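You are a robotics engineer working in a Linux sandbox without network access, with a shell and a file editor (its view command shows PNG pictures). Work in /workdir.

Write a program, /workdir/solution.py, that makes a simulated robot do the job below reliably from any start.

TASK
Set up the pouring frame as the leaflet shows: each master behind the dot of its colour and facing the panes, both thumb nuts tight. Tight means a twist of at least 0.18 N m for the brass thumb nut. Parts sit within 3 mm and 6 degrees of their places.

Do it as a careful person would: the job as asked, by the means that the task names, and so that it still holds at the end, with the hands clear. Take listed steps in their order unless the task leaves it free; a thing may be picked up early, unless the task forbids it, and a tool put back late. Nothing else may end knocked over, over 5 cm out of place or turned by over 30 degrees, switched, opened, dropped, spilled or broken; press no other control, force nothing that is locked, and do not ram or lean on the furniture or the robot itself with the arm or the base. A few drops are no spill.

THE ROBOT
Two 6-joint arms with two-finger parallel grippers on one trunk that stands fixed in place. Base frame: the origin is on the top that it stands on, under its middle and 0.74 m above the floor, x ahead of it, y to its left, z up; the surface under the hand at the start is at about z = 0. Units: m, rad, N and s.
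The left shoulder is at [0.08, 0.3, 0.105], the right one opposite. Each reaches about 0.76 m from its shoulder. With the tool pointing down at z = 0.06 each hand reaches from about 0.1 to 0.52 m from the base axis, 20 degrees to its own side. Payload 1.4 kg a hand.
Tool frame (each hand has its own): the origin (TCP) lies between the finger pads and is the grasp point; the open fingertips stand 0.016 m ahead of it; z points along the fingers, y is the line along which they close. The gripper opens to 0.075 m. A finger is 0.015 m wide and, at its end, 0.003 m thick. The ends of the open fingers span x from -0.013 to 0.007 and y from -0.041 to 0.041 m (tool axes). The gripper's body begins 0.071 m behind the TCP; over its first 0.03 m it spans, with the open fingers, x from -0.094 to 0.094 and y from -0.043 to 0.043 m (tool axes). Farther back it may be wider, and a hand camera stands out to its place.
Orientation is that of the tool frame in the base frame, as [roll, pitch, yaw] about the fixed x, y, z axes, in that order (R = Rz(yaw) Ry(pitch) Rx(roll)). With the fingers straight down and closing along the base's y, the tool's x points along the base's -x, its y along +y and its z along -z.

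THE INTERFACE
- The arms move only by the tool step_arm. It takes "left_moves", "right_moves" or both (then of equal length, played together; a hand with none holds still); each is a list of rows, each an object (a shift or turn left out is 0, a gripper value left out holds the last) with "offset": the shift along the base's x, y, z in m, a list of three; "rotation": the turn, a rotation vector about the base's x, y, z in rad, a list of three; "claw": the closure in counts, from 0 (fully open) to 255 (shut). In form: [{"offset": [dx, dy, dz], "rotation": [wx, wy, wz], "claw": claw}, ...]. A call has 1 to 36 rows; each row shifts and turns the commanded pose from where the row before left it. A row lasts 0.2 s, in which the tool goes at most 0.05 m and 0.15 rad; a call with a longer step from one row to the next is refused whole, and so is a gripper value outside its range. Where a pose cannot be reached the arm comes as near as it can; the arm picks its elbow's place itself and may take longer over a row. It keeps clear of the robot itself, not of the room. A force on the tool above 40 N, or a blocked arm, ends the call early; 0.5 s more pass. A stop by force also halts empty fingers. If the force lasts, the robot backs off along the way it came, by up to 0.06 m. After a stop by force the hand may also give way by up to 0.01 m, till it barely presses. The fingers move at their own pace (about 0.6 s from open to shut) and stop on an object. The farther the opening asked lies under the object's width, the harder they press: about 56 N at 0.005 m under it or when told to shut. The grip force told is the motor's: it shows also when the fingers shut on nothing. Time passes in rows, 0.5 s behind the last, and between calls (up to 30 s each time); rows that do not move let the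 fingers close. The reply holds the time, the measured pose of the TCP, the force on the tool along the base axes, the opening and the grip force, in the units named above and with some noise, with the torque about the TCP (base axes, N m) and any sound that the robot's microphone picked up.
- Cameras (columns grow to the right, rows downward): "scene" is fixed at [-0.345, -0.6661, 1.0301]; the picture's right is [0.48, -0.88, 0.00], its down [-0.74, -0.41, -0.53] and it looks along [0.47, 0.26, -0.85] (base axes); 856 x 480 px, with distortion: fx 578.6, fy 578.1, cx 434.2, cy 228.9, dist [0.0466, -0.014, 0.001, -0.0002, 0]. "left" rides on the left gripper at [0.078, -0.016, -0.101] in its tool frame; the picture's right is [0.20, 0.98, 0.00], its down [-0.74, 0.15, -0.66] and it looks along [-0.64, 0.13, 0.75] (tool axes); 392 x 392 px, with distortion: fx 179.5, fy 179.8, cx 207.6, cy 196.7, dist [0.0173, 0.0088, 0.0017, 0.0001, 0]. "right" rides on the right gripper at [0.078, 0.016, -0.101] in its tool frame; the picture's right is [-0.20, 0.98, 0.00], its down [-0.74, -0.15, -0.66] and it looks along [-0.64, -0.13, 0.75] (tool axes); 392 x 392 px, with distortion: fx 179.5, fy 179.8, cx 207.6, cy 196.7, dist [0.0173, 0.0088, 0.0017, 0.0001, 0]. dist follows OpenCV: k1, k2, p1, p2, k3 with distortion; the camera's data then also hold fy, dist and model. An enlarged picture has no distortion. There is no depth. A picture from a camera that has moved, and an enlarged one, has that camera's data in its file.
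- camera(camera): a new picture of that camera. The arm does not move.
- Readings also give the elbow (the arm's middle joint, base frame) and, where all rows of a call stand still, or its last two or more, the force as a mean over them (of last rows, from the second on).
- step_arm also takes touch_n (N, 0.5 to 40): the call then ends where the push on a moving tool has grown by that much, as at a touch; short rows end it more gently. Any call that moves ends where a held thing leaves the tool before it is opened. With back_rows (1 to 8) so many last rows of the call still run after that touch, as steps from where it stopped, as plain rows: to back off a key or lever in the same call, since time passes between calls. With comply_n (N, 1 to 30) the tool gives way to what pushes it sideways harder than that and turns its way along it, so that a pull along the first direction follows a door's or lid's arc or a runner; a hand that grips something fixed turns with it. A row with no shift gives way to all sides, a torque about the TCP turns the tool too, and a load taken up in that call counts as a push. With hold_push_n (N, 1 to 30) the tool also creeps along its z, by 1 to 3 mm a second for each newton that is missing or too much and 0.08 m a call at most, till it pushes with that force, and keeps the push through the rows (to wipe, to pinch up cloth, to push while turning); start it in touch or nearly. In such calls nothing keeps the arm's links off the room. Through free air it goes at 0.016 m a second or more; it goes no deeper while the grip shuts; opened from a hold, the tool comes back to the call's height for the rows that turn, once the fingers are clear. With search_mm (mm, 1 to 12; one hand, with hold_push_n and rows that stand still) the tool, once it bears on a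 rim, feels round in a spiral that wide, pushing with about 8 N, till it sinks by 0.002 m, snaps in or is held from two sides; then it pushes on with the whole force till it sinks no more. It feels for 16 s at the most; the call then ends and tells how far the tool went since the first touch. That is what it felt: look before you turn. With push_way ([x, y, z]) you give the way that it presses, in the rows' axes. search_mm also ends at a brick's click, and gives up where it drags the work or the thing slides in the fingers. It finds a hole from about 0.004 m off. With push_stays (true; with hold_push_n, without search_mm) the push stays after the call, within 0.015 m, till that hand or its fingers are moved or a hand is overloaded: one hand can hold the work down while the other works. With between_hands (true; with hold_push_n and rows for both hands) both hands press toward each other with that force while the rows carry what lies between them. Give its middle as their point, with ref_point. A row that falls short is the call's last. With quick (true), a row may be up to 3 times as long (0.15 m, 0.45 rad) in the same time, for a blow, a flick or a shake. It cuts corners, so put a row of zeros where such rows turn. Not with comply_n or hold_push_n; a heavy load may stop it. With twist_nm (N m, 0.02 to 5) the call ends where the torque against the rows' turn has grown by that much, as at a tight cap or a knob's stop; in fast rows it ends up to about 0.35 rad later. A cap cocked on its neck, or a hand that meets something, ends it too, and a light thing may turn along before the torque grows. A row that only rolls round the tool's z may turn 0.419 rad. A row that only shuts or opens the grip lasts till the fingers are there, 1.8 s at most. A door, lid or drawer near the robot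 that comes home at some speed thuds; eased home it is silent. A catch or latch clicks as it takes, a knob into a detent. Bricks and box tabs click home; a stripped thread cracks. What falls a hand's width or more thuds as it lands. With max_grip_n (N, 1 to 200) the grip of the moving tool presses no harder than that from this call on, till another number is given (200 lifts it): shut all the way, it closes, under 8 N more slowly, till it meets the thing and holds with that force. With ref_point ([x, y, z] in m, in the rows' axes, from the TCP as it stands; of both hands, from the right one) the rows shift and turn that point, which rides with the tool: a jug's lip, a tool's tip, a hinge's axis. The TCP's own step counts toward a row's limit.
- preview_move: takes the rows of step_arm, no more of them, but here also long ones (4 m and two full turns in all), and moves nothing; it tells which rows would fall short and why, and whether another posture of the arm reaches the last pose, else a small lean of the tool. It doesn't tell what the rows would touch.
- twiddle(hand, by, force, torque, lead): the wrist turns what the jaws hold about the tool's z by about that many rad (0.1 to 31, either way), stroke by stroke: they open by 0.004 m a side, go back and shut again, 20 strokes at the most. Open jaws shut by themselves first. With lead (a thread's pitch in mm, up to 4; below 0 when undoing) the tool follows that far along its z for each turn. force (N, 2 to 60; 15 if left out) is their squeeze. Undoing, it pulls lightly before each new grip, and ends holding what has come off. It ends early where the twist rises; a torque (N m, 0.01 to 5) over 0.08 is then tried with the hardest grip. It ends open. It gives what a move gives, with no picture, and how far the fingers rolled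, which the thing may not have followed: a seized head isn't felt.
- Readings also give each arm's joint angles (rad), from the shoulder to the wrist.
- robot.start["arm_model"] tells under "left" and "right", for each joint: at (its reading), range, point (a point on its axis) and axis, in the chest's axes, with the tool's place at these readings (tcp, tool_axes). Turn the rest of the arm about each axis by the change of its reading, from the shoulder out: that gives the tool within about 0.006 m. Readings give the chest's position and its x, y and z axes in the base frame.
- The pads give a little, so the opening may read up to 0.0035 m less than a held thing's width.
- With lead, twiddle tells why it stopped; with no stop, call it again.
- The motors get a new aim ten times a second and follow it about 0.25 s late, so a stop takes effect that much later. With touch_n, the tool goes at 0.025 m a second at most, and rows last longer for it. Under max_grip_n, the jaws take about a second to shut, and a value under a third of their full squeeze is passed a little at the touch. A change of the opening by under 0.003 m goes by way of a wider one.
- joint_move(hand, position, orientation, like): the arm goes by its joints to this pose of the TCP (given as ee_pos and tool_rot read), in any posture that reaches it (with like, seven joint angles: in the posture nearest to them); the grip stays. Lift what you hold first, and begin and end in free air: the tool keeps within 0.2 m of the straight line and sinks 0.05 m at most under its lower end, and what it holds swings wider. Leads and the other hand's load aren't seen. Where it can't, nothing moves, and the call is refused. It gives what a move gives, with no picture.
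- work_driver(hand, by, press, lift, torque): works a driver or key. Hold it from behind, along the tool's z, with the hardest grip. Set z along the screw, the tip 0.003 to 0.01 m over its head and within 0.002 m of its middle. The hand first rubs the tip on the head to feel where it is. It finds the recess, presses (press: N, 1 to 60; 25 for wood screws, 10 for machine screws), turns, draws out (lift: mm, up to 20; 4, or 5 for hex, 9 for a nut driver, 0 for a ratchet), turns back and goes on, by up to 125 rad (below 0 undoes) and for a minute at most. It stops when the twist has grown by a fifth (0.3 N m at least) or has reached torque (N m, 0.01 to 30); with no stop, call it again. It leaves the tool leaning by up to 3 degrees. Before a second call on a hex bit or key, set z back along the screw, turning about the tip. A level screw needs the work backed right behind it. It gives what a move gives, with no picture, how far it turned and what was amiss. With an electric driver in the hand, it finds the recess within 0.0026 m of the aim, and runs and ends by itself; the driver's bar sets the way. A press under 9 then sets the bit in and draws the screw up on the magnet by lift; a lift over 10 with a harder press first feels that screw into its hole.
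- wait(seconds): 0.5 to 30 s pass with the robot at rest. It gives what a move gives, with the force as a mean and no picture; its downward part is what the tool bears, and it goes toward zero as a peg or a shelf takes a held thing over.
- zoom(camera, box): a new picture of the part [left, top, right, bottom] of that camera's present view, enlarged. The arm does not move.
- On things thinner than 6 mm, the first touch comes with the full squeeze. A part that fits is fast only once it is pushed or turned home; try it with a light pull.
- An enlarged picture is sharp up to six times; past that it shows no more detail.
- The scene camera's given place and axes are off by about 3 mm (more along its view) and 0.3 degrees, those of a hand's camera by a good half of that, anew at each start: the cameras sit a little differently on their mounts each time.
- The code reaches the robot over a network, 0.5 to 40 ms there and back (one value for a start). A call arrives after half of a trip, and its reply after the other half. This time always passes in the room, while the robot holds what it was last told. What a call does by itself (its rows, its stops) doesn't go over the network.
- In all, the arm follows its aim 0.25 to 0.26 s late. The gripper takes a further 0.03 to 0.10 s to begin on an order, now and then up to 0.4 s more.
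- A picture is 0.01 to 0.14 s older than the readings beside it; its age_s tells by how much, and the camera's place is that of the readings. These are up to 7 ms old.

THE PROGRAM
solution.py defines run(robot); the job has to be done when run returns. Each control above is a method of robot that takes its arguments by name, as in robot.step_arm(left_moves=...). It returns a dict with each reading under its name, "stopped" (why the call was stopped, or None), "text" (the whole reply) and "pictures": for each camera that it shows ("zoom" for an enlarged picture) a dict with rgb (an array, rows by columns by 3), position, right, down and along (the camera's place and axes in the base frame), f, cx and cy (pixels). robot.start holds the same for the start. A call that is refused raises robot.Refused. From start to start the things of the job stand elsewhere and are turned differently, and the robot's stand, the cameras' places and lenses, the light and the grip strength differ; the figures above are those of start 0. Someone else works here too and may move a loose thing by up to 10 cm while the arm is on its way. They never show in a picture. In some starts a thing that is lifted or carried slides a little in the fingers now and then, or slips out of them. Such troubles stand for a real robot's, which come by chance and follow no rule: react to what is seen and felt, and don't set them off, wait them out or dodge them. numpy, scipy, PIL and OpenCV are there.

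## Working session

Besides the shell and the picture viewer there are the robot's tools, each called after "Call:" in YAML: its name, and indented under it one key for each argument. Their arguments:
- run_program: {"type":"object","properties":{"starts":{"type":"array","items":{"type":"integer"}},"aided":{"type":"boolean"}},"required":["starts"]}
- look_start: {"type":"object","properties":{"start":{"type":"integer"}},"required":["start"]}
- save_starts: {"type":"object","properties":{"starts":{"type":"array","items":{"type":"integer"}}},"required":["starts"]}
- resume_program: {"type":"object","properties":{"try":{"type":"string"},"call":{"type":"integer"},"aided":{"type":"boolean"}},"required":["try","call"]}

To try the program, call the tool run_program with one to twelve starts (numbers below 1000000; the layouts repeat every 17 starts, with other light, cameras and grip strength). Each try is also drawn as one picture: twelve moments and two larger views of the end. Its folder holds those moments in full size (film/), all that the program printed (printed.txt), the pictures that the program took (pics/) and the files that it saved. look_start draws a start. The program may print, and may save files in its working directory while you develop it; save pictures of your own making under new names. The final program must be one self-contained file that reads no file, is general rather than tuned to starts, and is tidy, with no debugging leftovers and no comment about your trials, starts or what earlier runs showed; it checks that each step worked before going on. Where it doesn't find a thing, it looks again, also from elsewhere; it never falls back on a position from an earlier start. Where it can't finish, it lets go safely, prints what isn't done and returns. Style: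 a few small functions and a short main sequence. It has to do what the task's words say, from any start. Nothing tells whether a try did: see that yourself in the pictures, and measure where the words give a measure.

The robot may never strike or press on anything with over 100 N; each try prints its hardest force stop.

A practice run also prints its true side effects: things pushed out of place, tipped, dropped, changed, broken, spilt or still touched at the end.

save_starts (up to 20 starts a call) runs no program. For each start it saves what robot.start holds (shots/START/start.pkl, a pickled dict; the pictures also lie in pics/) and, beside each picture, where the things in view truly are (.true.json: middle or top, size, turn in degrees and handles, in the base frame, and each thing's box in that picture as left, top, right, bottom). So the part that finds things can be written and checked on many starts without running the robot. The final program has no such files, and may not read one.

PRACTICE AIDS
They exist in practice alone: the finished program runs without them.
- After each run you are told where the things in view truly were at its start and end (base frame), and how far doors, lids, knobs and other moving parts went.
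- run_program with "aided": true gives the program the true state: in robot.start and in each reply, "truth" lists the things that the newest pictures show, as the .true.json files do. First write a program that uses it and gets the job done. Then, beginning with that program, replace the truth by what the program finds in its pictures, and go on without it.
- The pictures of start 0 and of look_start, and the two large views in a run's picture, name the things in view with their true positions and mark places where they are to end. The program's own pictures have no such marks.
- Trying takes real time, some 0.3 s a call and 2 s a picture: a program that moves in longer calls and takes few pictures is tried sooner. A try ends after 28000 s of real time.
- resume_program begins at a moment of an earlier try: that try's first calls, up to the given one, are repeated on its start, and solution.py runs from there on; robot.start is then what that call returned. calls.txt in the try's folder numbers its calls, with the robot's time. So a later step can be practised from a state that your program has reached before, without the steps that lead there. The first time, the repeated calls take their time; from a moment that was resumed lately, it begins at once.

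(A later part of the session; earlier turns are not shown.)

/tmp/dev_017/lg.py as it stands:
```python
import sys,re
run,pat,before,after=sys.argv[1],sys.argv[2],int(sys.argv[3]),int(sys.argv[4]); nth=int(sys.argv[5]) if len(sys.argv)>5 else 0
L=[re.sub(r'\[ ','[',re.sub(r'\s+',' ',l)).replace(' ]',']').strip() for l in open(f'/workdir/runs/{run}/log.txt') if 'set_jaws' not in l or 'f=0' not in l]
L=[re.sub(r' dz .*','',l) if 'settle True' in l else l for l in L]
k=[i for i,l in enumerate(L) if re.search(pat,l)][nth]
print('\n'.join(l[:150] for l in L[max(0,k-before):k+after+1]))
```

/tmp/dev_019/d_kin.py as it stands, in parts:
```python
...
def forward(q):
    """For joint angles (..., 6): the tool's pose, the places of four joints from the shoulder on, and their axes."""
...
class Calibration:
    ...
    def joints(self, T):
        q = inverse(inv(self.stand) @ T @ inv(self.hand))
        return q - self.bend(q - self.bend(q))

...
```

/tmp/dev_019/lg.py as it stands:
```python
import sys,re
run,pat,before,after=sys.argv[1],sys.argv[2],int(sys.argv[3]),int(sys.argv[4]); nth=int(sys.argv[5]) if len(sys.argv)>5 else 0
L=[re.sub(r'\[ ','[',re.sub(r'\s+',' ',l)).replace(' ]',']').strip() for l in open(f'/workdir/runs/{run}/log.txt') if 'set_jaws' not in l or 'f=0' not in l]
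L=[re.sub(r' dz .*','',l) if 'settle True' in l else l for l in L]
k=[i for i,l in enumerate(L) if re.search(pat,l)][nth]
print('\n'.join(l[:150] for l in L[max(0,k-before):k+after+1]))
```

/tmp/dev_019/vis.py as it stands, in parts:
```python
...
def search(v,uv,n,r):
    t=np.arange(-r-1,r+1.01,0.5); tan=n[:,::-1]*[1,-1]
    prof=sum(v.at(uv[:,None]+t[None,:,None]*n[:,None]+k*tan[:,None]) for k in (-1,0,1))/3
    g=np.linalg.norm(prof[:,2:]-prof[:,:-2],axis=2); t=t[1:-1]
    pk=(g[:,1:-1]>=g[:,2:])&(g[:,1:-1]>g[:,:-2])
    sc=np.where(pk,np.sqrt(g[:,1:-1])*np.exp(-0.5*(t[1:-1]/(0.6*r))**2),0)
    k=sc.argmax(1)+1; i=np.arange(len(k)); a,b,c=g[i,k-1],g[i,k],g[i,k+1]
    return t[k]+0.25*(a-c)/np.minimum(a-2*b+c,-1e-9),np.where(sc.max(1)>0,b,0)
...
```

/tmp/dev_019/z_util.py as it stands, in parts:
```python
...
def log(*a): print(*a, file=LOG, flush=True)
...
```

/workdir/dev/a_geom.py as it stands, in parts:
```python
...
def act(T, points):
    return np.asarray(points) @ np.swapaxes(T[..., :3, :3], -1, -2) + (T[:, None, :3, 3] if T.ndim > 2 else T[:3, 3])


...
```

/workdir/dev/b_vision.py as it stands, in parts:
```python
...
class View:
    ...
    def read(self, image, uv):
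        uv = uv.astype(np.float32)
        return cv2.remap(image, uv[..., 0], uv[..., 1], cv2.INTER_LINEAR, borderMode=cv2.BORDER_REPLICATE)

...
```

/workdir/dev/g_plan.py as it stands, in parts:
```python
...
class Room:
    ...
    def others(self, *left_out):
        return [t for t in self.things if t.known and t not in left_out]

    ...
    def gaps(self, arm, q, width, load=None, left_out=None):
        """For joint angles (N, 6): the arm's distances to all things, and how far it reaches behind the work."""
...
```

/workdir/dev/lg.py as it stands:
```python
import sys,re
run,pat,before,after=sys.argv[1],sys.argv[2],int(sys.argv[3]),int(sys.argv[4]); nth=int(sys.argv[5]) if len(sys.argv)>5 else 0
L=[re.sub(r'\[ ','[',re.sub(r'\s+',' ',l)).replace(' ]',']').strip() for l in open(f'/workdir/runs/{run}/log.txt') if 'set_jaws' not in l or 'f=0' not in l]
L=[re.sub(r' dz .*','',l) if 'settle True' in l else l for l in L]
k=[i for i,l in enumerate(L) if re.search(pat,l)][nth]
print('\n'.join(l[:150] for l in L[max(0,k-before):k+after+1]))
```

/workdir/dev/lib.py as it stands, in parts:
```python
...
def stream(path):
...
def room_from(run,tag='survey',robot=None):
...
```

```bash
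cd /workdir; f=runs/021_start8/log.txt; sed -n 381,2066p $f | grep -v 'met 0\.[0-6]\|FRAME\|BOARD' | sed 's/  */ /g' | cut -c1-110 | awk '/examine t/{printf "%s |",$0; e=1; next} e&&/#/{printf " %s",$5; next} /examine divider/{print " ->",$4; e=0; next} {print}' | head -70
```

```text
!! DEV DROP divider [368. 236. 141.] t 896.5
 NOTE {'heard': 'thud'}
!! TROUBLE the divider slipped out of the fingers in set_jaws t 899.0
 TRUTH aluminium divider [0.342, 0.223, 0.019] 90 -74.0
 TRUTH aluminium divider [0.364, 0.449, 0.003] 90 100.0
 TRUTH aluminium divider [0.342, 0.223, 0.019] 90 -74.0
 TRUTH aluminium divider [0.364, 0.449, 0.003] 90 100.0
 TRUTH aluminium divider [0.342, 0.223, 0.019] 90 -74.0
 TRUTH aluminium divider [0.364, 0.449, 0.003] 90 100.0
 TRUTH aluminium divider [0.342, 0.223, 0.019] 90 -74.0
 TRUTH aluminium divider [0.364, 0.449, 0.003] 90 100.0
 TRUTH aluminium divider [0.342, 0.223, 0.019] 90 -74.0
 TRUTH aluminium divider [0.364, 0.449, 0.003] 90 100.0
 TRUTH aluminium divider [0.342, 0.223, 0.019] 90 -74.0
 TRUTH aluminium divider [0.364, 0.449, 0.003] 90 100.0
 TRUTH aluminium divider [0.342, 0.223, 0.019] 90 -74.0
 TRUTH aluminium divider [0.364, 0.449, 0.003] 90 100.0
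 TRUTH aluminium divider [0.342, 0.223, 0.019] 90 -74.0
 TRUTH aluminium divider [0.364, 0.449, 0.003] 90 100.0
 TRUTH aluminium divider [0.342, 0.223, 0.019] 90 -74.0
 TRUTH aluminium divider [0.364, 0.449, 0.003] 90 100.0
 TRUTH aluminium divider [0.342, 0.223, 0.019] 90 -74.0
 TRUTH aluminium divider [0.364, 0.449, 0.003] 90 100.0
 TRUTH aluminium divider [0.342, 0.223, 0.019] 90 -74.0
 TRUTH aluminium divider [0.364, 0.449, 0.003] 90 100.0
 TRUTH aluminium divider [0.342, 0.223, 0.019] 90 -74.0
 TRUTH aluminium divider [0.364, 0.449, 0.003] 90 100.0
 TRUTH aluminium divider [0.342, 0.223, 0.019] 90 -74.0
 TRUTH aluminium divider [0.364, 0.449, 0.003] 90 100.0
 TRUTH aluminium divider [0.342, 0.223, 0.019] 90 -74.0
 TRUTH aluminium divider [0.364, 0.449, 0.003] 90 100.0
 TRUTH aluminium divider [0.342, 0.223, 0.019] 90 -74.0
 TRUTH aluminium divider [0.364, 0.449, 0.003] 90 100.0
 TRUTH aluminium divider [0.342, 0.223, 0.019] 90 -74.0
 TRUTH aluminium divider [0.364, 0.449, 0.003] 90 100.0
 TRUTH aluminium divider [0.342, 0.223, 0.019] 90 -74.0
 TRUTH aluminium divider [0.364, 0.449, 0.003] 90 100.0
 TRUTH aluminium divider [0.342, 0.223, 0.019] 90 -74.0
 TRUTH aluminium divider [0.364, 0.449, 0.003] 90 100.0
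 TRUTH aluminium divider [0.342, 0.223, 0.019] 90 -74.0
 TRUTH aluminium divider [0.364, 0.449, 0.003] 90 100.0
 TRUTH aluminium divider [0.342, 0.223, 0.019] 90 -74.0
 TRUTH aluminium divider [0.364, 0.449, 0.003] 90 100.0
 TRUTH aluminium divider [0.342, 0.223, 0.019] 90 -74.0
 TRUTH aluminium divider [0.364, 0.449, 0.003] 90 100.0
 TRUTH aluminium divider [0.342, 0.223, 0.019] 90 -74.0
 TRUTH aluminium divider [0.364, 0.449, 0.003] 90 100.0
 TRUTH aluminium divider [0.342, 0.223, 0.019] 90 -74.0
 TRUTH aluminium divider [0.364, 0.449, 0.003] 90 100.0
 TRUTH aluminium divider [0.342, 0.223, 0.019] 90 -74.0
 TRUTH aluminium divider [0.364, 0.449, 0.003] 90 100.0
 TRUTH aluminium divider [0.342, 0.223, 0.019] 90 -74.0
 #262 left DIVIDER met 1.00 tilt 90 at [278. 151. 3.]
 #263 left DIVIDER met 1.00 tilt 90 at [278. 151. 3.]
 TRUTH aluminium divider [0.364, 0.449, 0.003] 90 100.0
 TRUTH aluminium divider [0.342, 0.223, 0.019] 90 -74.0
 TRUTH aluminium divider [0.364, 0.449, 0.003] 90 100.0
 TRUTH aluminium divider [0.342, 0.223, 0.019] 90 -74.0
 TRUTH aluminium divider [0.364, 0.449, 0.003] 90 100.0
 TRUTH aluminium divider [0.342, 0.223, 0.019] 90 -74.0
 TRUTH aluminium divider [0.364, 0.449, 0.003] 90 100.0
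 TRUTH aluminium divider [0.342, 0.223, 0.019] 90 -74.0
 TRUTH aluminium divider [0.364, 0.449, 0.003] 90 100.0
 TRUTH aluminium divider [0.342, 0.223, 0.019] 90 -74.0
 TRUTH aluminium divider [0.364, 0.449, 0.003] 90 100.0
 TRUTH aluminium divider [0.342, 0.223, 0.019] 90 -74.0
 TRUTH aluminium divider [0.364, 0.449, 0.003] 90 100.0
 TRUTH aluminium divider [0.342, 0.223, 0.019] 90 -74.0
 TRUTH aluminium divider [0.364, 0.449, 0.003] 90 100.0
 TRUTH aluminium divider [0.342, 0.223, 0.019] 90 -74.0
```

```bash
cd /workdir; f=runs/021_start8/log.txt; sed -n 381,2066p $f | grep -v 'met 0\.[0-6]\|FRAME\|BOARD\|TRUTH' | sed 's/  */ /g' | cut -c1-70 | awk '/examine t/{printf "%s |",$0; e=1; next} e&&/#/{printf " %s",$5; next} /examine divider/{print " ->",$4; e=0; next} {print}' | head -42
```

```text
!! DEV DROP divider [368. 236. 141.] t 896.5
 NOTE {'heard': 'thud'}
!! TROUBLE the divider slipped out of the fingers in set_jaws t 899.0
 #262 left DIVIDER met 1.00 tilt 90 at [278. 151. 3.]
 #263 left DIVIDER met 1.00 tilt 90 at [278. 151. 3.]
 #324 left DIVIDER met 0.73 tilt 52 at [339. 110. 33.]
 #326 left DIVIDER met 0.76 tilt 128 at [339. 105. 26.]
 #340 left DIVIDER met 0.82 tilt 79 at [369. 412. 33.]
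 #341 left DIVIDER met 0.81 tilt 134 at [370. 396. 50.]
 #345 left DIVIDER met 0.83 tilt 0 at [375. 377. 40.]
 #346 left DIVIDER met 0.75 tilt 71 at [371. 412. 22.]
 #347 left DIVIDER met 0.76 tilt 51 at [370. 404. 30.]
 #348 left DIVIDER met 0.85 tilt 34 at [371. 390. 37.]
 examine t 993.0 | -> 0
 #428 left DIVIDER met 0.79 tilt 91 at [352. 450. 4.]
 #432 left DIVIDER met 0.70 tilt 110 at [338. 451. 26.]
 #436 left DIVIDER met 0.77 tilt 45 at [281. 15. 47.]
 #437 left DIVIDER met 0.87 tilt 76 at [289. 12. 38.]
 #494 left DIVIDER met 0.74 tilt 94 at [277. 264. 21.]
 #499 left DIVIDER met 0.74 tilt 0 at [305. 84. 59.]
 examine t 1145.5 | 0.73 -> 0
 #522 left DIVIDER met 1.00 tilt 89 at [312. 169. 3.]
 #600 scene DIVIDER met 0.73 tilt 89 at [339. 210. 31.]
 examine t 1251.2 | -> 0
 #720 left DIVIDER met 1.00 tilt 65 at [334. 71. 12.]
 #722 left DIVIDER met 1.00 tilt 117 at [333. 71. 14.]
 #735 scene DIVIDER met 0.70 tilt 0 at [330. 270. 50.]
 #742 scene DIVIDER met 0.75 tilt 89 at [339. 210. 31.]
 #774 scene DIVIDER met 0.88 tilt 46 at [278. 154. 19.]
 #776 scene DIVIDER met 0.98 tilt 115 at [280. 162. 18.]
 examine t 1441.0 | -> 0
 #811 left DIVIDER met 0.70 tilt 0 at [305. 113. 40.]
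 #824 left DIVIDER met 1.00 tilt 91 at [275. 140. -0.]
 #848 left DIVIDER met 0.80 tilt 92 at [302. 83. 2.]
 #866 scene DIVIDER met 0.77 tilt 89 at [339. 210. 31.]
 #886 scene DIVIDER met 0.94 tilt 48 at [279. 154. 19.]
 examine t 1597.7 | -> 0
 #946 left DIVIDER met 0.73 tilt 89 at [286. -10. 10.]
 #947 left DIVIDER met 0.73 tilt 89 at [286. -10. 11.]
 #948 left DIVIDER met 0.75 tilt 50 at [281. 9. 35.]
 #960 left DIVIDER met 0.72 tilt 114 at [444. -3. 57.]
 #962 left DIVIDER met 0.76 tilt 70 at [444. -2. 57.]
```

```bash
cd /workdir; for s in 10 4; do grep -B1 '^  confirm \(gold\|copper\|teal\|silver\)' runs/021_start$s/log.txt | grep -v '^--' | sed 's/  */ /g' | cut -c1-120; done; awk '/DEV DROP gold/{p=1} p' runs/021_start10/log.txt | grep -v 'FRAME\|BOARD\|settle\|TRUTH\|met 0.[0-6]' | sed -n 12,44p | sed 's/  */ /g' | cut -c1-120
```

```text
 #330 left gold met 0.81 [ 4.3 -1. 8.6 0.2 0.2 -0.2] at [350. 225. 49.]
 confirm gold true-believed [ 0.98 -0.31 0.18] tilt 6 span 42/40.3 at [ 0. 26. 42.] mytilt 4.4
 #359 left copper met 0.61 [-5.9 2.3 -0.1 -2.2 -2.1 -0.1] at [307. -64. 4.]
 confirm copper true-believed [ 0.01 -0.21 1.24] tilt 86 span 17/12.0 at [ -51. -270. 3.] mytilt 83.7
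 #370 right copper met 0.76 [ 0.2 2.6 7.7 -0.1 -0.4 -1.1] at [348. 174. 55.]
 confirm copper true-believed [-0.03 -0.38 1.66] tilt 4 span 47/47.2 at [ -1. -25. 44.] mytilt 2.6
 #415 left teal met 0.88 [ 0.9 -0.1 0.5 -0.1 -0.1 0. ] at [353. 122. 52.]
 confirm teal true-believed [ 0.11 -0.63 0.58] tilt 0 span 39/38.9 at [ -0. -75. 41.] mytilt 0.9
 #99 left silver met 0.64 [-1.2 -0.4 0.8 -0.5 0. 0.3] at [357. 255. 51.]
 confirm silver true-believed [1. 0.84 0.09] tilt 0 span 41/41.4 at [-1. 75. 43.] mytilt 1.3
 #196 right gold met 1.00 [-0.4 -0.3 0.9 0. 0. 0.1] at [313. -11. 33.]
 confirm gold true-believed [ 1.32 -1. 0.06] tilt 0 span 40/40.3 at [ -23. -193. 25.] mytilt 0.5
 #205 left gold met 0.94 [ 1.8 0.2 0.4 -0.6 -0.1 0.1] at [355. 206. 50.]
 confirm gold true-believed [ 0.29 -0.56 -0.25] tilt 0 span 40/40.3 at [ 1. 26. 42.] mytilt 1.8
 #357 left copper met 0.74 [-0.2 -1.9 -0.2 0.5 -0.1 1.8] at [187. -39. 5.]
 confirm copper true-believed [ 0.28 0.27 -1.97] tilt 86 span 17/10.3 at [-153. -238. 6.] mytilt 87.9
 #369 left copper met 0.82 [-0.3 -0.2 -7.6 0.3 -0.9 -0.5] at [349. 155. 54.]
 confirm copper true-believed [ 1.38 -0.79 1.01] tilt 5 span 49/47.0 at [ -0. -24. 45.] mytilt 0.4
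 #408 right teal met 0.93 [-0.1 -0.2 -0.3 -0.1 0. 0. ] at [ 329. -142. 34.]
 confirm teal true-believed [-3. -1.38 0.51] tilt 0 span 39/38.8 at [ 4. -322. 24.] mytilt 0.2
 #417 left teal met 0.79 [ 0.3 4.5 0.1 -0.3 -0.1 -0.1] at [344. 106. 51.]
 confirm teal true-believed [-0.33 0.41 0.76] tilt 6 span 41/39.0 at [ -1. -75. 41.] mytilt 4.5
 #315 left gold met 0.95 [-0.3 -0.1 0.2 0.1 1.7 0.8] at [241. 162. 7.]
 examine gold met 1 gold true-believed [-0.77 -0.92 -0.08] tilt 90 span 9/8.9 at [-117. -29. 4.] mytilt 90
 check_frame
 #317 left FORMER met 1.00 [ 0. -0.1 -0.2 0.1 -0.3 0. ] at [354. 124. 20.]
 #319 left FORMER met 1.00 [-0.3 0.2 -0.3 0.3 0.5 -0.1] at [351. 173. 20.]
 #321 left FORMER met 1.00 [-0.1 0.1 0.5 0.2 0.1 0. ] at [350. 223. 20.]
 check_frame []
 found junk 0.90 (array([208., 37., 10.]), 49)
 found gold 1.00 (array([241., 162., 5.]), 90)
 look_again t 2047.6
== gold [0.22 0.17 0. ] left lean 71 w 23 at [ 3. 1. 30.] t 2047.6
 set_jaws 37.0 -> 37.0 f=0
 #322 left gold met 0.90 [ 0.7 -5.1 0.1 2. -1. -0.3] at [240. 161. 5.]
 #323 left gold met 0.90 [-0. -2.2 0. 1.1 -0.2 0.5] at [240. 161. 5.]
 set_jaws 0.0 -> 21.7 f=59
 #324 left gold met 0.90 [ 0.3 -0. -0. 0. -0.1 0.3] at [237. 164. 92.]
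 locate_load gold true-believed [-0.04 -0.02 0.94] tilt 91 span 9/11.2 at [-122. -27. 90.]
 put_in frame [ 0. 25. 22.]
 #326 left gold met 0.80 [ 0.7 -1.7 1.3 1.7 -0. 0.2] at [349. 221. 121.]
 locate_load gold true-believed [-1. -0.15 -0.57] tilt 8 span 41/40.4 at [ -1. 23. 114.]
 #328 left gold met 0.81 [ 0.6 -2.6 1.2 2.5 -0.1 0.1] at [349. 223. 68.]
 locate_load gold true-believed [-0.82 -0.33 -0.58] tilt 6 span 41/40.3 at [-1. 25. 61.]
 push lag [0.78 0.27 4.01] on frame [ 1.23 25.08 29. ]
 push lag [0.5 0.69 4.6 ] on frame [ 1.04 25.61 24.63]
 push lag [ 1.11 -0.1 3.4 ] on frame [ 1.73 24.48 21.51]
 push lag [1.21 0.2 3.4 ] on frame [ 1.82 24.77 21.51]
 set_jaws 31.8 -> 31.8 f=0
 #330 left gold met 0.81 [ 4.3 -1. 8.6 0.2 0.2 -0.2] at [350. 225. 49.]
 confirm gold true-believed [ 0.98 -0.31 0.18] tilt 6 span 42/40.3 at [ 0. 26. 42.] mytilt 4.4
== copper [ 0.21 -0.12 0. ] left lean 0 w 22 at [ 0. 0. 28.] t 2100.3
 set_jaws 36.0 -> 35.8 f=0
 set_jaws 0.0 -> 21.0 f=59
 #334 left copper met 0.71 [ 0.6 -0. 0.1 0.7 0.3 0.9] at [ 207. -116. 85.]
```

```bash
cd /workdir; cat > dev/p1.py <<'E'
import re,glob,numpy as np,collections
num=lambda s: np.array([float(x) for x in re.findall(r'-?\d+\.?\d*',s)])
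out=collections.defaultdict(list)
for f in sorted(glob.glob('runs/01[79]_*/log.txt')+glob.glob('runs/02[1-9]_*/log.txt')):
    name=None; seq=None
    for l in open(f):
        if l.startswith('== '): name=l.split()[1]; lean=re.search(r'lean (\d+)',l); seq=None
        if 'put_in frame' in l: goal=num(l.split('frame')[1]); seq=[]; out[name].append((f.split('/')[1],goal,seq))
        elif 'put_in' in l: seq=None
        if 'push lag' in l and seq is not None: seq.append(num(l.split('on frame')[1])-goal)
        if ('confirm' in l or 'TROUBLE' in l): seq=None
for name,L in out.items():
    first=np.array([np.hypot(*s[0][:2]) for _,_,s in L if s]); 
    print(name,len(L),'first lateral pct50/90/99/max',np.percentile(first,[50,90,99,100]).round(1),'end z',np.percentile([s[-1][2] for _,_,s in L if s],[0,5,50,95,100]).round(1))
    for r,g,s in L:
        if s and name not in('pane','plate') and (max(np.hypot(*p[:2]) for p in s)>3 or len(s)>5 and name!='nut'): print('   ',r,' '.join('%.1f/%.1f'%(np.hypot(*p[:2]),p[2]) for p in s[:12]))
E
python3 dev/p1.py | cut -c1-170
```

```text
former 100 first lateral pct50/90/99/max [0.8 1.5 2.5 2.9] end z [-1.5 -1.1 -0.2  1.3 16.4]
    017_start35 1.0/6.9 0.9/6.6 0.5/6.2 0.3/5.7 0.7/1.1 0.7/1.1
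    017_start50 2.9/7.1 3.8/6.8 4.1/6.8 6.1/6.7 7.2/7.0 1.0/16.5 1.8/5.8 1.4/1.8 1.5/0.8
    021_start0 2.4/5.1 4.3/4.0 4.8/3.9 4.7/3.8 4.7/3.9 1.7/17.8 3.3/4.6 3.9/4.3 4.0/4.1 4.1/4.1 4.4/4.3 1.8/15.0
    021_start0 2.3/6.1 4.1/4.1 4.7/4.0 5.2/4.0 2.1/18.8 2.3/4.8 3.3/3.9 4.6/3.6 1.8/15.4 3.6/4.2 4.1/4.0 5.2/3.8
silver 20 first lateral pct50/90/99/max [0.6 1.6 1.7 1.7] end z [-1.9 -1.1  0.2  0.7  1.6]
gold 20 first lateral pct50/90/99/max [0.7 1.4 2.  2.1] end z [-2.8 -1.8 -0.5  0.7  0.8]
copper 23 first lateral pct50/90/99/max [1.1 2.7 4.7 5.1] end z [-4.7 -2.5 -1.   0.7  0.9]
    021_start11 5.1/8.6 11.9/5.0 10.1/-0.6 10.0/-0.6 0.9/18.4 0.9/2.4 0.4/-4.7 0.3/-4.7
    021_start4 3.1/7.8 3.6/2.2 3.9/0.8
    021_start7 2.7/8.3 7.1/8.4 7.0/8.2 8.2/8.4 1.8/19.0 3.3/8.5 7.3/8.3 9.3/4.4 4.2/-2.6 3.6/-2.5
    021_start9 2.6/8.6 5.0/8.7 6.6/8.8 5.7/8.7 3.6/14.2 1.1/7.8 4.4/7.7 5.4/7.6 5.1/7.2 3.9/15.9 2.4/6.8 4.1/-1.4
    021_start9 1.9/6.5 5.6/6.7 9.1/6.9 8.1/6.6 5.3/-6.9 5.3/-6.9 3.2/15.5 2.1/6.8 5.0/6.6 7.1/6.5 7.7/6.8 6.2/-2.5
teal 24 first lateral pct50/90/99/max [1.  1.9 2.2 2.2] end z [-3.2 -2.8 -0.6 -0.2 -0.1]
    017_start47 0.3/9.2 0.3/9.0 0.8/8.8 0.9/8.9 2.5/8.7 1.0/18.8 1.0/8.7 0.8/8.5 1.5/8.5 2.7/8.4 5.7/-2.0 5.8/-2.0
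divider 37 first lateral pct50/90/99/max [0.6 1.3 4.1 5.3] end z [-1.1 -0.3  0.5  2.8 17.5]
    017_start37 1.5/10.4 1.3/10.6 1.6/10.0 1.8/9.9 2.5/10.0 1.7/21.9 0.6/6.6 0.4/1.5 0.5/1.0
    017_start41 0.2/14.0 0.7/13.9 3.5/13.6 4.2/13.9 0.5/18.6 1.0/13.7 1.5/13.6 2.0/13.4 3.2/13.5 3.2/16.0 2.9/13.8 3.4/13.6
    019_start37 1.9/10.3 2.0/9.7 2.3/9.5 2.7/9.7 1.3/20.5 0.4/5.9 0.3/1.0 0.3/0.9
    019_start47 1.3/10.8 1.2/10.1 1.8/9.8 2.4/9.8 1.7/22.1 0.1/7.8 1.0/1.9 0.4/1.1
    021_start2 5.3/17.5 6.6/17.2 9.6/17.1 13.6/17.1 11.4/18.5 4.0/16.5 5.9/16.1 9.0/15.4 15.1/15.2 14.8/17.2 4.1/14.6 5.5/13.5
pane 15 first lateral pct50/90/99/max [0.8 1.4 1.5 1.5] end z [-2.9 -1.4  0.1 43.4 80.5]
plate 11 first lateral pct50/90/99/max [0.7 0.8 3.4 3.7] end z [-1.3 -1.1  0.  21.7 42.8]
nut 15 first lateral pct50/90/99/max [0.6 1.3 1.3 1.3] end z [-0.7 -0.7  0.1  1.3  2.7]
```

```bash
cd /workdir; grep -n 'robot.s body\|would meet' runs/021_start*/log.txt | sed 's/:.*row [0-9]*:/ /; s/; short.*//' | sort | uniq -c; grep -B3 -m1 'would meet' runs/021_start9/log.txt | cut -c1-150;  awk '/^== gold/{n++} n>=1' runs/021_start9/log.txt | grep '^== gold\|#.*gold met' | head -24 | sed 's/  */ /g' | cut -c1-100
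```

```text
    121 runs/021_start9/log.txt  the arm would meet the robot's body
== gold [ 0.18 -0.13  0.  ] right lean 38 w 9 at [ 0.  0. 29.] t 1119.4
  set_jaws 23.0 -> 23.0 f=0
   #853 right gold met 0.91 [-0.  -0.3 -0.3 -0.4 -0.1  2.9] at [ 178. -157.   13.]
  NOTE {'right hand out of reach, approached as far as the arm can': "row 5 (row 5: the arm would meet the robot's body; short by 0.011 m and 0.0 rad)
== gold [ 0.24 -0.25 0. ] right lean 15 w 9 at [ 0. 0. 33.] t 1043.0
 #835 right gold met 0.78 [ 1.6 -0.1 -0.1 -0.1 0.4 0.2] at [ 236. -252. 77.]
 #837 right gold met 0.20 [-3.1 1.5 0.1 0.1 0.2 0.1] at [ 237. -251. 33.]
 #839 right gold met 0.19 [-1.9 0.1 -4.5 0.1 0.1 0.1] at [ 236. -250. 33.]
 #841 right gold met 0.18 [ 2.4 3. 0. 0.1 -0.1 0.1] at [ 238. -252. 32.]
 #843 right gold met 0.03 [ 0.1 -1. 0.6 -0.1 -0. -0. ] at [ 237. -252. 33.]
 #844 right gold met 0.33 tilt 95 at [ 180. -157. 6.]
 #845 right gold met 0.48 tilt 45 at [ 181. -159. 15.]
 #846 right gold met 0.45 tilt 89 at [ 181. -158. 14.]
 #847 right gold met 0.82 tilt 68 at [ 181. -158. 14.]
 #848 right gold met 0.43 tilt 91 at [ 181. -159. 13.]
 #849 right gold met 0.83 [ 0.5 -0.1 -0.1 -2.3 0.2 -0.9] at [ 179. -157. 13.]
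 #850 right gold met 0.80 [-1.4 0.3 0. 0.4 -0.8 0.2] at [ 179. -157. 13.]
 #851 right gold met 0.73 [ 0.1 -0.4 0.1 0. -0.1 0.6] at [ 179. -158. 13.]
 #852 right gold met 0.85 [ 0.5 0.1 0.1 -0.5 0.3 -3.2] at [ 179. -155. 12.]
== gold [ 0.18 -0.13 0. ] right lean 38 w 9 at [ 0. 0. 29.] t 1119.4
 #853 right gold met 0.91 [-0. -0.3 -0.3 -0.4 -0.1 2.9] at [ 178. -157. 13.]
 #854 right gold met 0.94 [-0. -0.4 0. 1.3 0.4 0.4] at [ 179. -158. 14.]
 #855 right gold met 0.29 tilt 94 at [ 179. -156. -0.]
 #856 right gold met 0.33 tilt 42 at [ 181. -159. 17.]
 #857 right gold met 0.40 tilt 113 at [ 180. -157. 13.]
 #858 right gold met 0.76 tilt 53 at [ 180. -158. 15.]
 #859 right gold met 0.31 tilt 95 at [ 178. -157. 12.]
 #860 right gold met 0.25 tilt 90 at [217. 42. 17.]
```

```bash
cd /workdir; cat > dev/t12.py <<'E'
exec(open('/workdir/dev/fake.py').read().split("if __name__")[0])
import re
L=open('runs/021_start9/log.txt').read().split('\n'); ns=[]
for i,l in enumerate(L):
    if 'settle False' in l:
        m=re.search(r'#(\d+)',L[i+1])
        if m: ns.append(int(m.group(1)))
room=room_from('021_start9',robot=Fake); arm=room.arms[1]
names=['table','p0','p1','p2','o1','o2','o3','baseL','footL','baseR','footR']+[t.name for t in room.others() for _ in t.shape.boxes]+['own']
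for r in stream('runs/021_start9/matches.pkl'):
    if r['n'] in ns:
        T=r['eye']@inv(arm.mount); q=arm.truth.joints(T); g=room.gaps(arm,q[None],.023)[0][0]
        print(r['n'],q.round(2),(T[:3,3]*1e3).round(),T[:3,2].round(2),T[:3,0].round(2),{names[k]:round(g[k]*1e3) for k in range(len(g)) if g[k]<.039},'wrist',(act(arm.truth.stand,forward(q)[1])*1e3).round()[2:].tolist())
E
python3 dev/t12.py; cat dev/x_body.py | head -30
```

```text
854 [ 0.73 -0.62  2.5   0.89 -0.3  -0.62] [ 176. -161.   71.] [ 0.08  0.49 -0.87] [-0.13 -0.86 -0.5 ] {'baseR': 5, 'footR': 36, 'own': 19} wrist [[145.0, -225.0, 304.0], [166.0, -207.0, 236.0]]
885 [ 0.71 -0.63  2.51  0.87 -0.31 -0.62] [ 179. -162.   69.] [ 0.09  0.5  -0.86] [-0.13 -0.85 -0.5 ] {'baseR': 7, 'footR': 34, 'own': 20} wrist [[145.0, -227.0, 302.0], [167.0, -209.0, 234.0]]
916 [ 0.6  -0.72  2.49  0.92 -0.44 -0.69] [ 179. -163.   90.] [ 0.1   0.6  -0.79] [-0.13 -0.78 -0.61] {'baseR': 7, 'own': 19} wrist [[138.0, -248.0, 314.0], [166.0, -230.0, 248.0]]
937 [ 0.61 -0.72  2.48  0.93 -0.43 -0.67] [ 178. -162.   95.] [ 0.1   0.6  -0.79] [-0.13 -0.78 -0.61] {'baseR': 4, 'own': 17} wrist [[136.0, -248.0, 318.0], [164.0, -229.0, 252.0]]

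def run(robot):
    room=Room(robot); rng=np.random.default_rng(1); out=[]
    for arm in room.arms: wake(arm)
    for arm in room.arms[1:]:
        home=RAISED+np.array([-0.3,0,0,0,0,0])
        arm.follow(np.linspace(arm.q,home,40)[1:]); arm.set_jaws(.03); n=0
        while n<500:
            r,b=rng.uniform(.09,.18),rng.uniform(-1.9,1.7); a=rng.uniform(-35,35)*DEG
            T=flat(r*np.cos(b),r*np.sin(b),rng.uniform(-np.pi,np.pi),0)@pose(turn([0,np.pi+a,0]))
            hs=np.r_[.15,np.arange(.12,0,-.01)]
            q=inverse(shift(z=hs)@T)
            if leeway(q).min()<.05: continue
            g=room.gaps(arm,q,.03)[0][:,1:].min(1)
            if not(g[0]>.005 and -.005<g.min()): continue
            path=np.vstack([np.linspace(arm.q,q[0],9)[1:],q[1:]])
            P=[arm.read,*forward(path)[0]]
            rows=[{"offset": (B - A)[:3, 3].tolist(), "rotation": turn_vector(B[:3, :3] @ A[:3, :3].T).tolist()} for A,B in zip(P,P[1:])]
            try: r=robot.preview_move(**{arm.name+'_moves':rows})
            except robot.Refused as e: print(e); continue
            out.append((arm.name,path,r['text'])); n+=1
        arm.follow(np.linspace(arm.q,PARKED[arm.name],40)[1:])
    pickle.dump(out,open('body.pkl','wb'))
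```

```bash
cd /workdir; for s in 0 3 6; do echo "== $s"; awk '/DEV DROP/{p=1} p' runs/021_start$s/log.txt | grep '^!!\|^==\|detour\|examine [a-z]* met\|confirm \|put_in frame' | grep -v 'set_jaws' | sed 's/  */ /g; s/TROUBLE //; s/true-believed//' | cut -c1-105 | head -22; done; python3 dev/lg.py 021_start0 'does not go in' 75 0 | head -32 | grep -v 'FRAME' | cut -c1-120
```

```text
== 0
!! DEV DROP former [ 349. -382. 155.] t 348.3
 examine former met 1 former  [-1.53 0.67 0.03] tilt 90 span 22/15.9 at [ 53. -125. 8.] mytilt 90
 detour cost 35 tilt 50 at [139. -0. 3.]
== former [ 0.32 -0.38 0.01] right lean 97 w 16 at [ 3. -0. 15.] t 384.4
 confirm former  [ 2.02 -0.92 -1.81] tilt 90 span 19/20.0 at [-112. 291. 10.] mytilt 52.4
== former [0.14 0.01 0. ] right lean 45 w 16 at [-1. -0. 16.] t 500.5
 put_in frame [ 0. -25. 9.]
!! the former does not go in in put_in t 795.8
== former [0.14 0.01 0. ] right lean 45 w 16 at [-1. -0. 16.] t 819.8
 put_in frame [ 0. 25. 9.]
 confirm former  [ 0.31 0.11 -0.2 ] tilt 0 span 22/22.0 at [ 0. 25. 20.] mytilt 0.1
== former [ 0.11 -0.67 0. ] right lean 15 w 16 at [ 0. 0. 14.] t 862.1
!! DEV DROP former [ 311. -430. 150.] t 903.8
 examine former met 1 former  [ 0.68 2.77 -0.41] tilt 56 span 30/19.1 at [ 32. -159. 9.] mytilt 57
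== former [ 0.3 -0.43 0. ] right lean 38 w 16 at [-1. -0. 16.] t 955.2
 put_in frame [ 0. -25. 9.]
 confirm former  [-0.74 0.93 0.08] tilt 0 span 22/22.1 at [ 0. -25. 20.] mytilt 0.4
== former [ 0.05 -0.44 0. ] right lean 15 w 16 at [ 0. 0. 14.] t 1005.9
!! the former is not where it was seen in pick t 1020.6
 examine former met 1 former  [-0.17 4.13 1.38] tilt 102 span 25/17.4 at [-221. -263. 7.] mytilt 103
 detour cost 25 tilt 50 at [184. -72. 3.]
== former [ 0.05 -0.53 0.01] right lean 82 w 16 at [ 1. 0. 12.] t 1067.3
== 3
!! DEV DROP former [ 464. -174. 209.] t 294.2
 examine former met 1 former  [3.74 1.22 0.02] tilt 90 span 21/16.0 at [ 153. -245. 8.] mytilt 90
!! no hand can bring the former to its place in detour t 338.4
!! GAVE UP former no hand can bring the former to its place
== former [ 0.34 -0.4 0. ] right lean 15 w 16 at [ 0. 0. 14.] t 367.7
!! DEV DROP former [ 457. -186. 133.] t 388.9
== former [ 0.13 -0.13 0. ] left lean 15 w 16 at [ 0. 0. 14.] t 396.5
 put_in frame [ 0. -75. 9.]
 confirm former  [0.19 1.49 0.26] tilt 0 span 22/22.0 at [ 0. -76. 20.] mytilt 0.2
== former [ 0.46 -0.19 0.01] right lean 0 w 16 at [ 0. 0. 13.] t 452.0
!! the former is not where it was seen in pick t 482.4
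 examine former met 1 former  [ 4.69 1.5 -0.83] tilt 90 span 20/17.0 at [ 189. -271. 9.] mytilt 82
 detour cost 32 tilt 50 at [212. -24. 3.]
== former [ 0.51 -0.21 0.01] right lean 82 w 16 at [ 1. 0. 12.] t 528.5
 confirm former  [ 1.35 0.02 -1.12] tilt 90 span 16/19.7 at [-122. -92. 9.] mytilt 53.7
== former [ 0.21 -0.02 0. ] left lean 22 w 16 at [ 1. 0. 15.] t 614.0
!! the former is not where it was seen in pick t 639.3
 examine former met 1 former  [1.49 0.01 0.67] tilt 90 span 16/16.0 at [-122. -92. 7.] mytilt 91
 detour cost 18 tilt 50 at [183. 48. 3.]
== former [ 0.21 -0.02 0.01] right lean 82 w 16 at [ 0. 0. 12.] t 695.8
 confirm former  [ 0.27 -0.07 -0.44] tilt 90 span 22/20.6 at [-150. -19. 8.] mytilt 49.1
== former [0.18 0.06 0. ] left lean 15 w 16 at [ 1. 0. 15.] t 782.7
== 6
!! DEV DROP former [390. 65. 65.] t 278.1
 examine former met 1 former  [ 0.56 -0.19 0.04] tilt 90 span 22/15.9 at [ 39. -212. 8.] mytilt 90
 detour cost 172 tilt 90 at [160. 69. 8.]
== former [ 0.35 -0.11 0.01] right lean 113 w 16 at [ 4. -0. 14.] t 322.0
 confirm former  [-0.12 -0.65 -0.51] tilt 90 span 22/16.0 at [-139. -5. 9.] mytilt 90.7
 detour cost 17 tilt 50 at [160. 24. 3.]
== former [0.16 0.07 0.01] left lean 67 w 16 at [ 0. 0. 12.] t 410.8
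!! the former is not where it was put in confirm t 502.4
 examine former met 1 former  [-2.1 -1.79 0.05] tilt 90 span 22/15.9 at [-145. -50. 8.] mytilt 89
 detour cost 20 tilt 50 at [206. 25. 3.]
== former [0.16 0.02 0.01] right lean 82 w 16 at [ 1. 0. 12.] t 543.8
 confirm former  [-1.27 -0.25 -1.59] tilt 90 span 22/21.2 at [-96. -50. 10.] mytilt 45.8
== former [0.21 0.03 0. ] left lean 15 w 16 at [ 0. 0. 13.] t 651.9
!! the former is not where it was seen in pick t 683.3
 examine former met 1 former  [-1.21 -0.43 0.02] tilt 90 span 22/16.0 at [-97. -50. 8.] mytilt 90
 detour cost 18 tilt 50 at [165. -24. 3.]
== former [0.21 0.03 0.01] right lean 82 w 16 at [ 0. 0. 12.] t 727.6
 confirm former  [-1.45 -0.43 -1.8 ] tilt 90 span 22/19.7 at [-146. -93. 10.] mytilt 53.7
== former [ 0.17 -0.02 0. ] left lean 22 w 16 at [ 1. 0. 15.] t 819.5
!! the former is not where it was seen in pick t 847.0
 examine former met 1 former  [ 0.22 -2.05 0.02] tilt 90 span 22/15.9 at [-147. -91. 8.] mytilt 90
 detour cost 18 tilt 50 at [206. 1. 3.]
#118 right FORMER met 0.56 [1. -7.3 -0.1 6.6 0. 2.7] at [261. -293. 39.]
locate_load former true-believed [0.38 -1.15 -0.71] tilt 31 span 28/22.3 at [-1. -28. 37.]
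settle True t=639 miss [0.1 -0.1 0.1 -0.1 0.1 -0.3]
#120 right FORMER met 0.58 [2.4 0. 0.1 0.2 0.8 0.5] at [267. -293. 35.]
#121 right FORMER met 0.63 [2.3 -7.6 -0.1 5.5 0.2 1.8] at [265. -290. 37.]
locate_load former true-believed [-0.52 -0.64 -0.49] tilt 33 span 28/22.1 at [1. -23. 35.]
settle True t=644 miss [-0.2 -0.1 0.2 0.6 0.2 0.]
push lag [0.68 -1.93 3.03] on frame [2. -25.94 13.3]
push lag [1.59 -2.77 8.02] on frame [3.04 -26.98 13.08]
push lag [1.79 -3.47 7.82] on frame [3.28 -27.93 12.94]
push lag [1.89 -3.37 7.82] on frame [3.27 -27.87 12.91]
push lag [2.09 -3.17 7.82] on frame [3.46 -27.75 12.91]
push lag [-0.26 -0.67 -2.25] on frame [1.06 -24.58 24.8]
#123 right FORMER met 0.62 [2.4 2.6 0. -0.6 0.9 0.3] at [267. -294. 36.]
#124 right FORMER met 0.57 [1.4 -5.4 -0.1 4.2 0.2 1.5] at [265. -291. 37.]
locate_load former true-believed [0.4 -0.28 -0.7] tilt 33 span 28/22.4 at [1. -25. 36.]
settle True t=670 miss [0.1 0.1 0.2 0.3 -0.2 -0.2]
#126 right FORMER met 0.63 [2.4 -0.8 -0. 0.7 0.7 0.7] at [265. -293. 36.]
#127 right FORMER met 0.63 [1.6 -3.9 -0. 3.1 0.3 1.2] at [264. -291. 37.]
locate_load former true-believed [0.55 -0.63 -0.96] tilt 36 span 28/22.4 at [-1. -23. 36.]
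settle True t=674 miss [0.2 0.1 0.2 -0. 0.1 -0.]
push lag [2.29 -1.14 4.06] on frame [1.63 -25.47 14.39]
push lag [3.7 -2.69 7.8] on frame [3.17 -27.45 13.01]
push lag [3.9 -2.49 7.8] on frame [3.15 -27.49 12.94]
push lag [3.8 -2.69 7.7] on frame [3.28 -27.56 12.92]
push lag [-0.04 -0.88 -1.16] on frame [-0.9 -25.16 25.94]
#129 right FORMER met 0.52 [2.6 1.8 0. -0.5 0.9 0.3] at [265. -295. 37.]
#130 right FORMER met 0.52 [1.1 -7.9 -0.1 6.5 -0. 2.6] at [262. -291. 39.]
```

```bash
cd /workdir; python3 dev/lg.py 021_start10 'slipped out of the fingers in move' 14 0 | cut -c1-130; cat > dev/p2.py <<'E'
import re,glob,numpy as np,collections
num=lambda s: np.array([float(x) for x in re.findall(r'-?\d+\.?\d*',s)])
out=collections.defaultdict(list)
for f in sorted(glob.glob('runs/01[79]_*/log.txt')+glob.glob('runs/02[1-9]_*/log.txt')):
    L=open(f).read().split('\n')
    for i,l in enumerate(L):
        if 'DEV DROP' in l: break
        if l.startswith('  confirm') and ' met ' in L[i-1] and '[' in L[i-1]:
            out[l.split()[1]].append(np.r_[num(L[i-1].split('[')[1].split(']')[0]),float(L[i-1].split('met ')[1][:4])])
for n,v in out.items():
    v=np.array([x for x in v if len(x)==7]); print(n,len(v),'tilt',np.percentile(np.hypot(v[:,0],v[:,1]),[50,90,100]).round(1),'yaw',np.percentile(abs(v[:,2]),[50,90,100]).round(1),'z',np.percentile(v[:,5],[0,50,90,100]).round(1),'met',np.percentile(v[:,6],[0,10,50]).round(2))
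E
python3 dev/p2.py
```

```text
look_again t 843.8
detour cost 20 tilt 50 at [240. -21. 3.]
== former [0.28 -0.02 0.01] right lean 82 w 16 at [0. 0. 12.] t 848.2
#135 right FORMER met 0.90 [-0. -0.1 0. 0.8 1.7 1.8] at [279. -10. 7.]
settle True t=888 miss [-0.1 0.3 -0. -0.3 -0.3 -0.7]
#136 right FORMER met 0.96 [0.2 -0.5 0. -0.8 -0.5 0.1] at [279. -10. 8.]
settle True t=893 miss [-0.1 -0. 0.1 0.4 0.6 -0.]
settle True t=895 miss [0. -0.2 -0.1 -0.2 -0.5 -0.6]
set_jaws 0.0 -> 14.3 f=60
#137 right FORMER met 0.95 [0. -0.5 -0. -0.3 0. -0.8] at [280. -12. 66.]
locate_load former true-believed [-0.72 1.06 0.33] tilt 91 span 21/16.0 at [-77. -208. 66.]
put_in None [240.31 -21.49 2.61]
STOP stopped in row 16 (right hand): the held thing left the tool; the commanded pose is now the measured one
NOTE {'heard': 'thud', 'stopped in row 16 (right hand)': 'the held thing left the tool; the commanded pose is now the measured one
!! TROUBLE the former slipped out of the fingers in move t 904.6
former 101 tilt [ 0.4  1.9 10.2] yaw [0.4 1.5 7.2] z [-0.3  0.   3.7  6. ] met [0.58 0.69 0.93]
silver 16 tilt [2.1 3.6 5. ] yaw [0.9 2.6 3.2] z [-0.4  0.2  0.3  0.5] met [0.61 0.62 0.72]
gold 15 tilt [2.4 3.6 4.4] yaw [0.2 0.4 0.7] z [-0.2  0.1  0.2  0.6] met [0.64 0.74 0.88]
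copper 13 tilt [0.8 1.8 3.4] yaw [0.5 0.7 1.2] z [-0.5  0.   0.1  0.2] met [0.62 0.62 0.66]
teal 14 tilt [1.  4.1 4.7] yaw [0.2 0.9 1.7] z [-0.1  0.   0.1  0.1] met [0.71 0.72 0.86]
divider 26 tilt [0.2 0.3 0.4] yaw [0.2 0.3 0.3] z [-0.1  0.1  0.2  0.3] met [0.68 0.76 0.86]
pane 13 tilt [0.2 0.4 0.4] yaw [0.1 0.2 0.9] z [-0.3 -0.1 -0.   0. ] met [0.74 0.92 0.96]
plate 5 tilt [0.4 1.2 1.3] yaw [0.1 0.1 0.1] z [-0.1  0.2  0.7  1. ] met [0.82 0.88 0.98]
nut 12 tilt [0.3 0.7 0.8] yaw [0.5 2.5 4.6] z [-0.3  0.   0.6  1. ] met [0.67 0.86 0.89]
```

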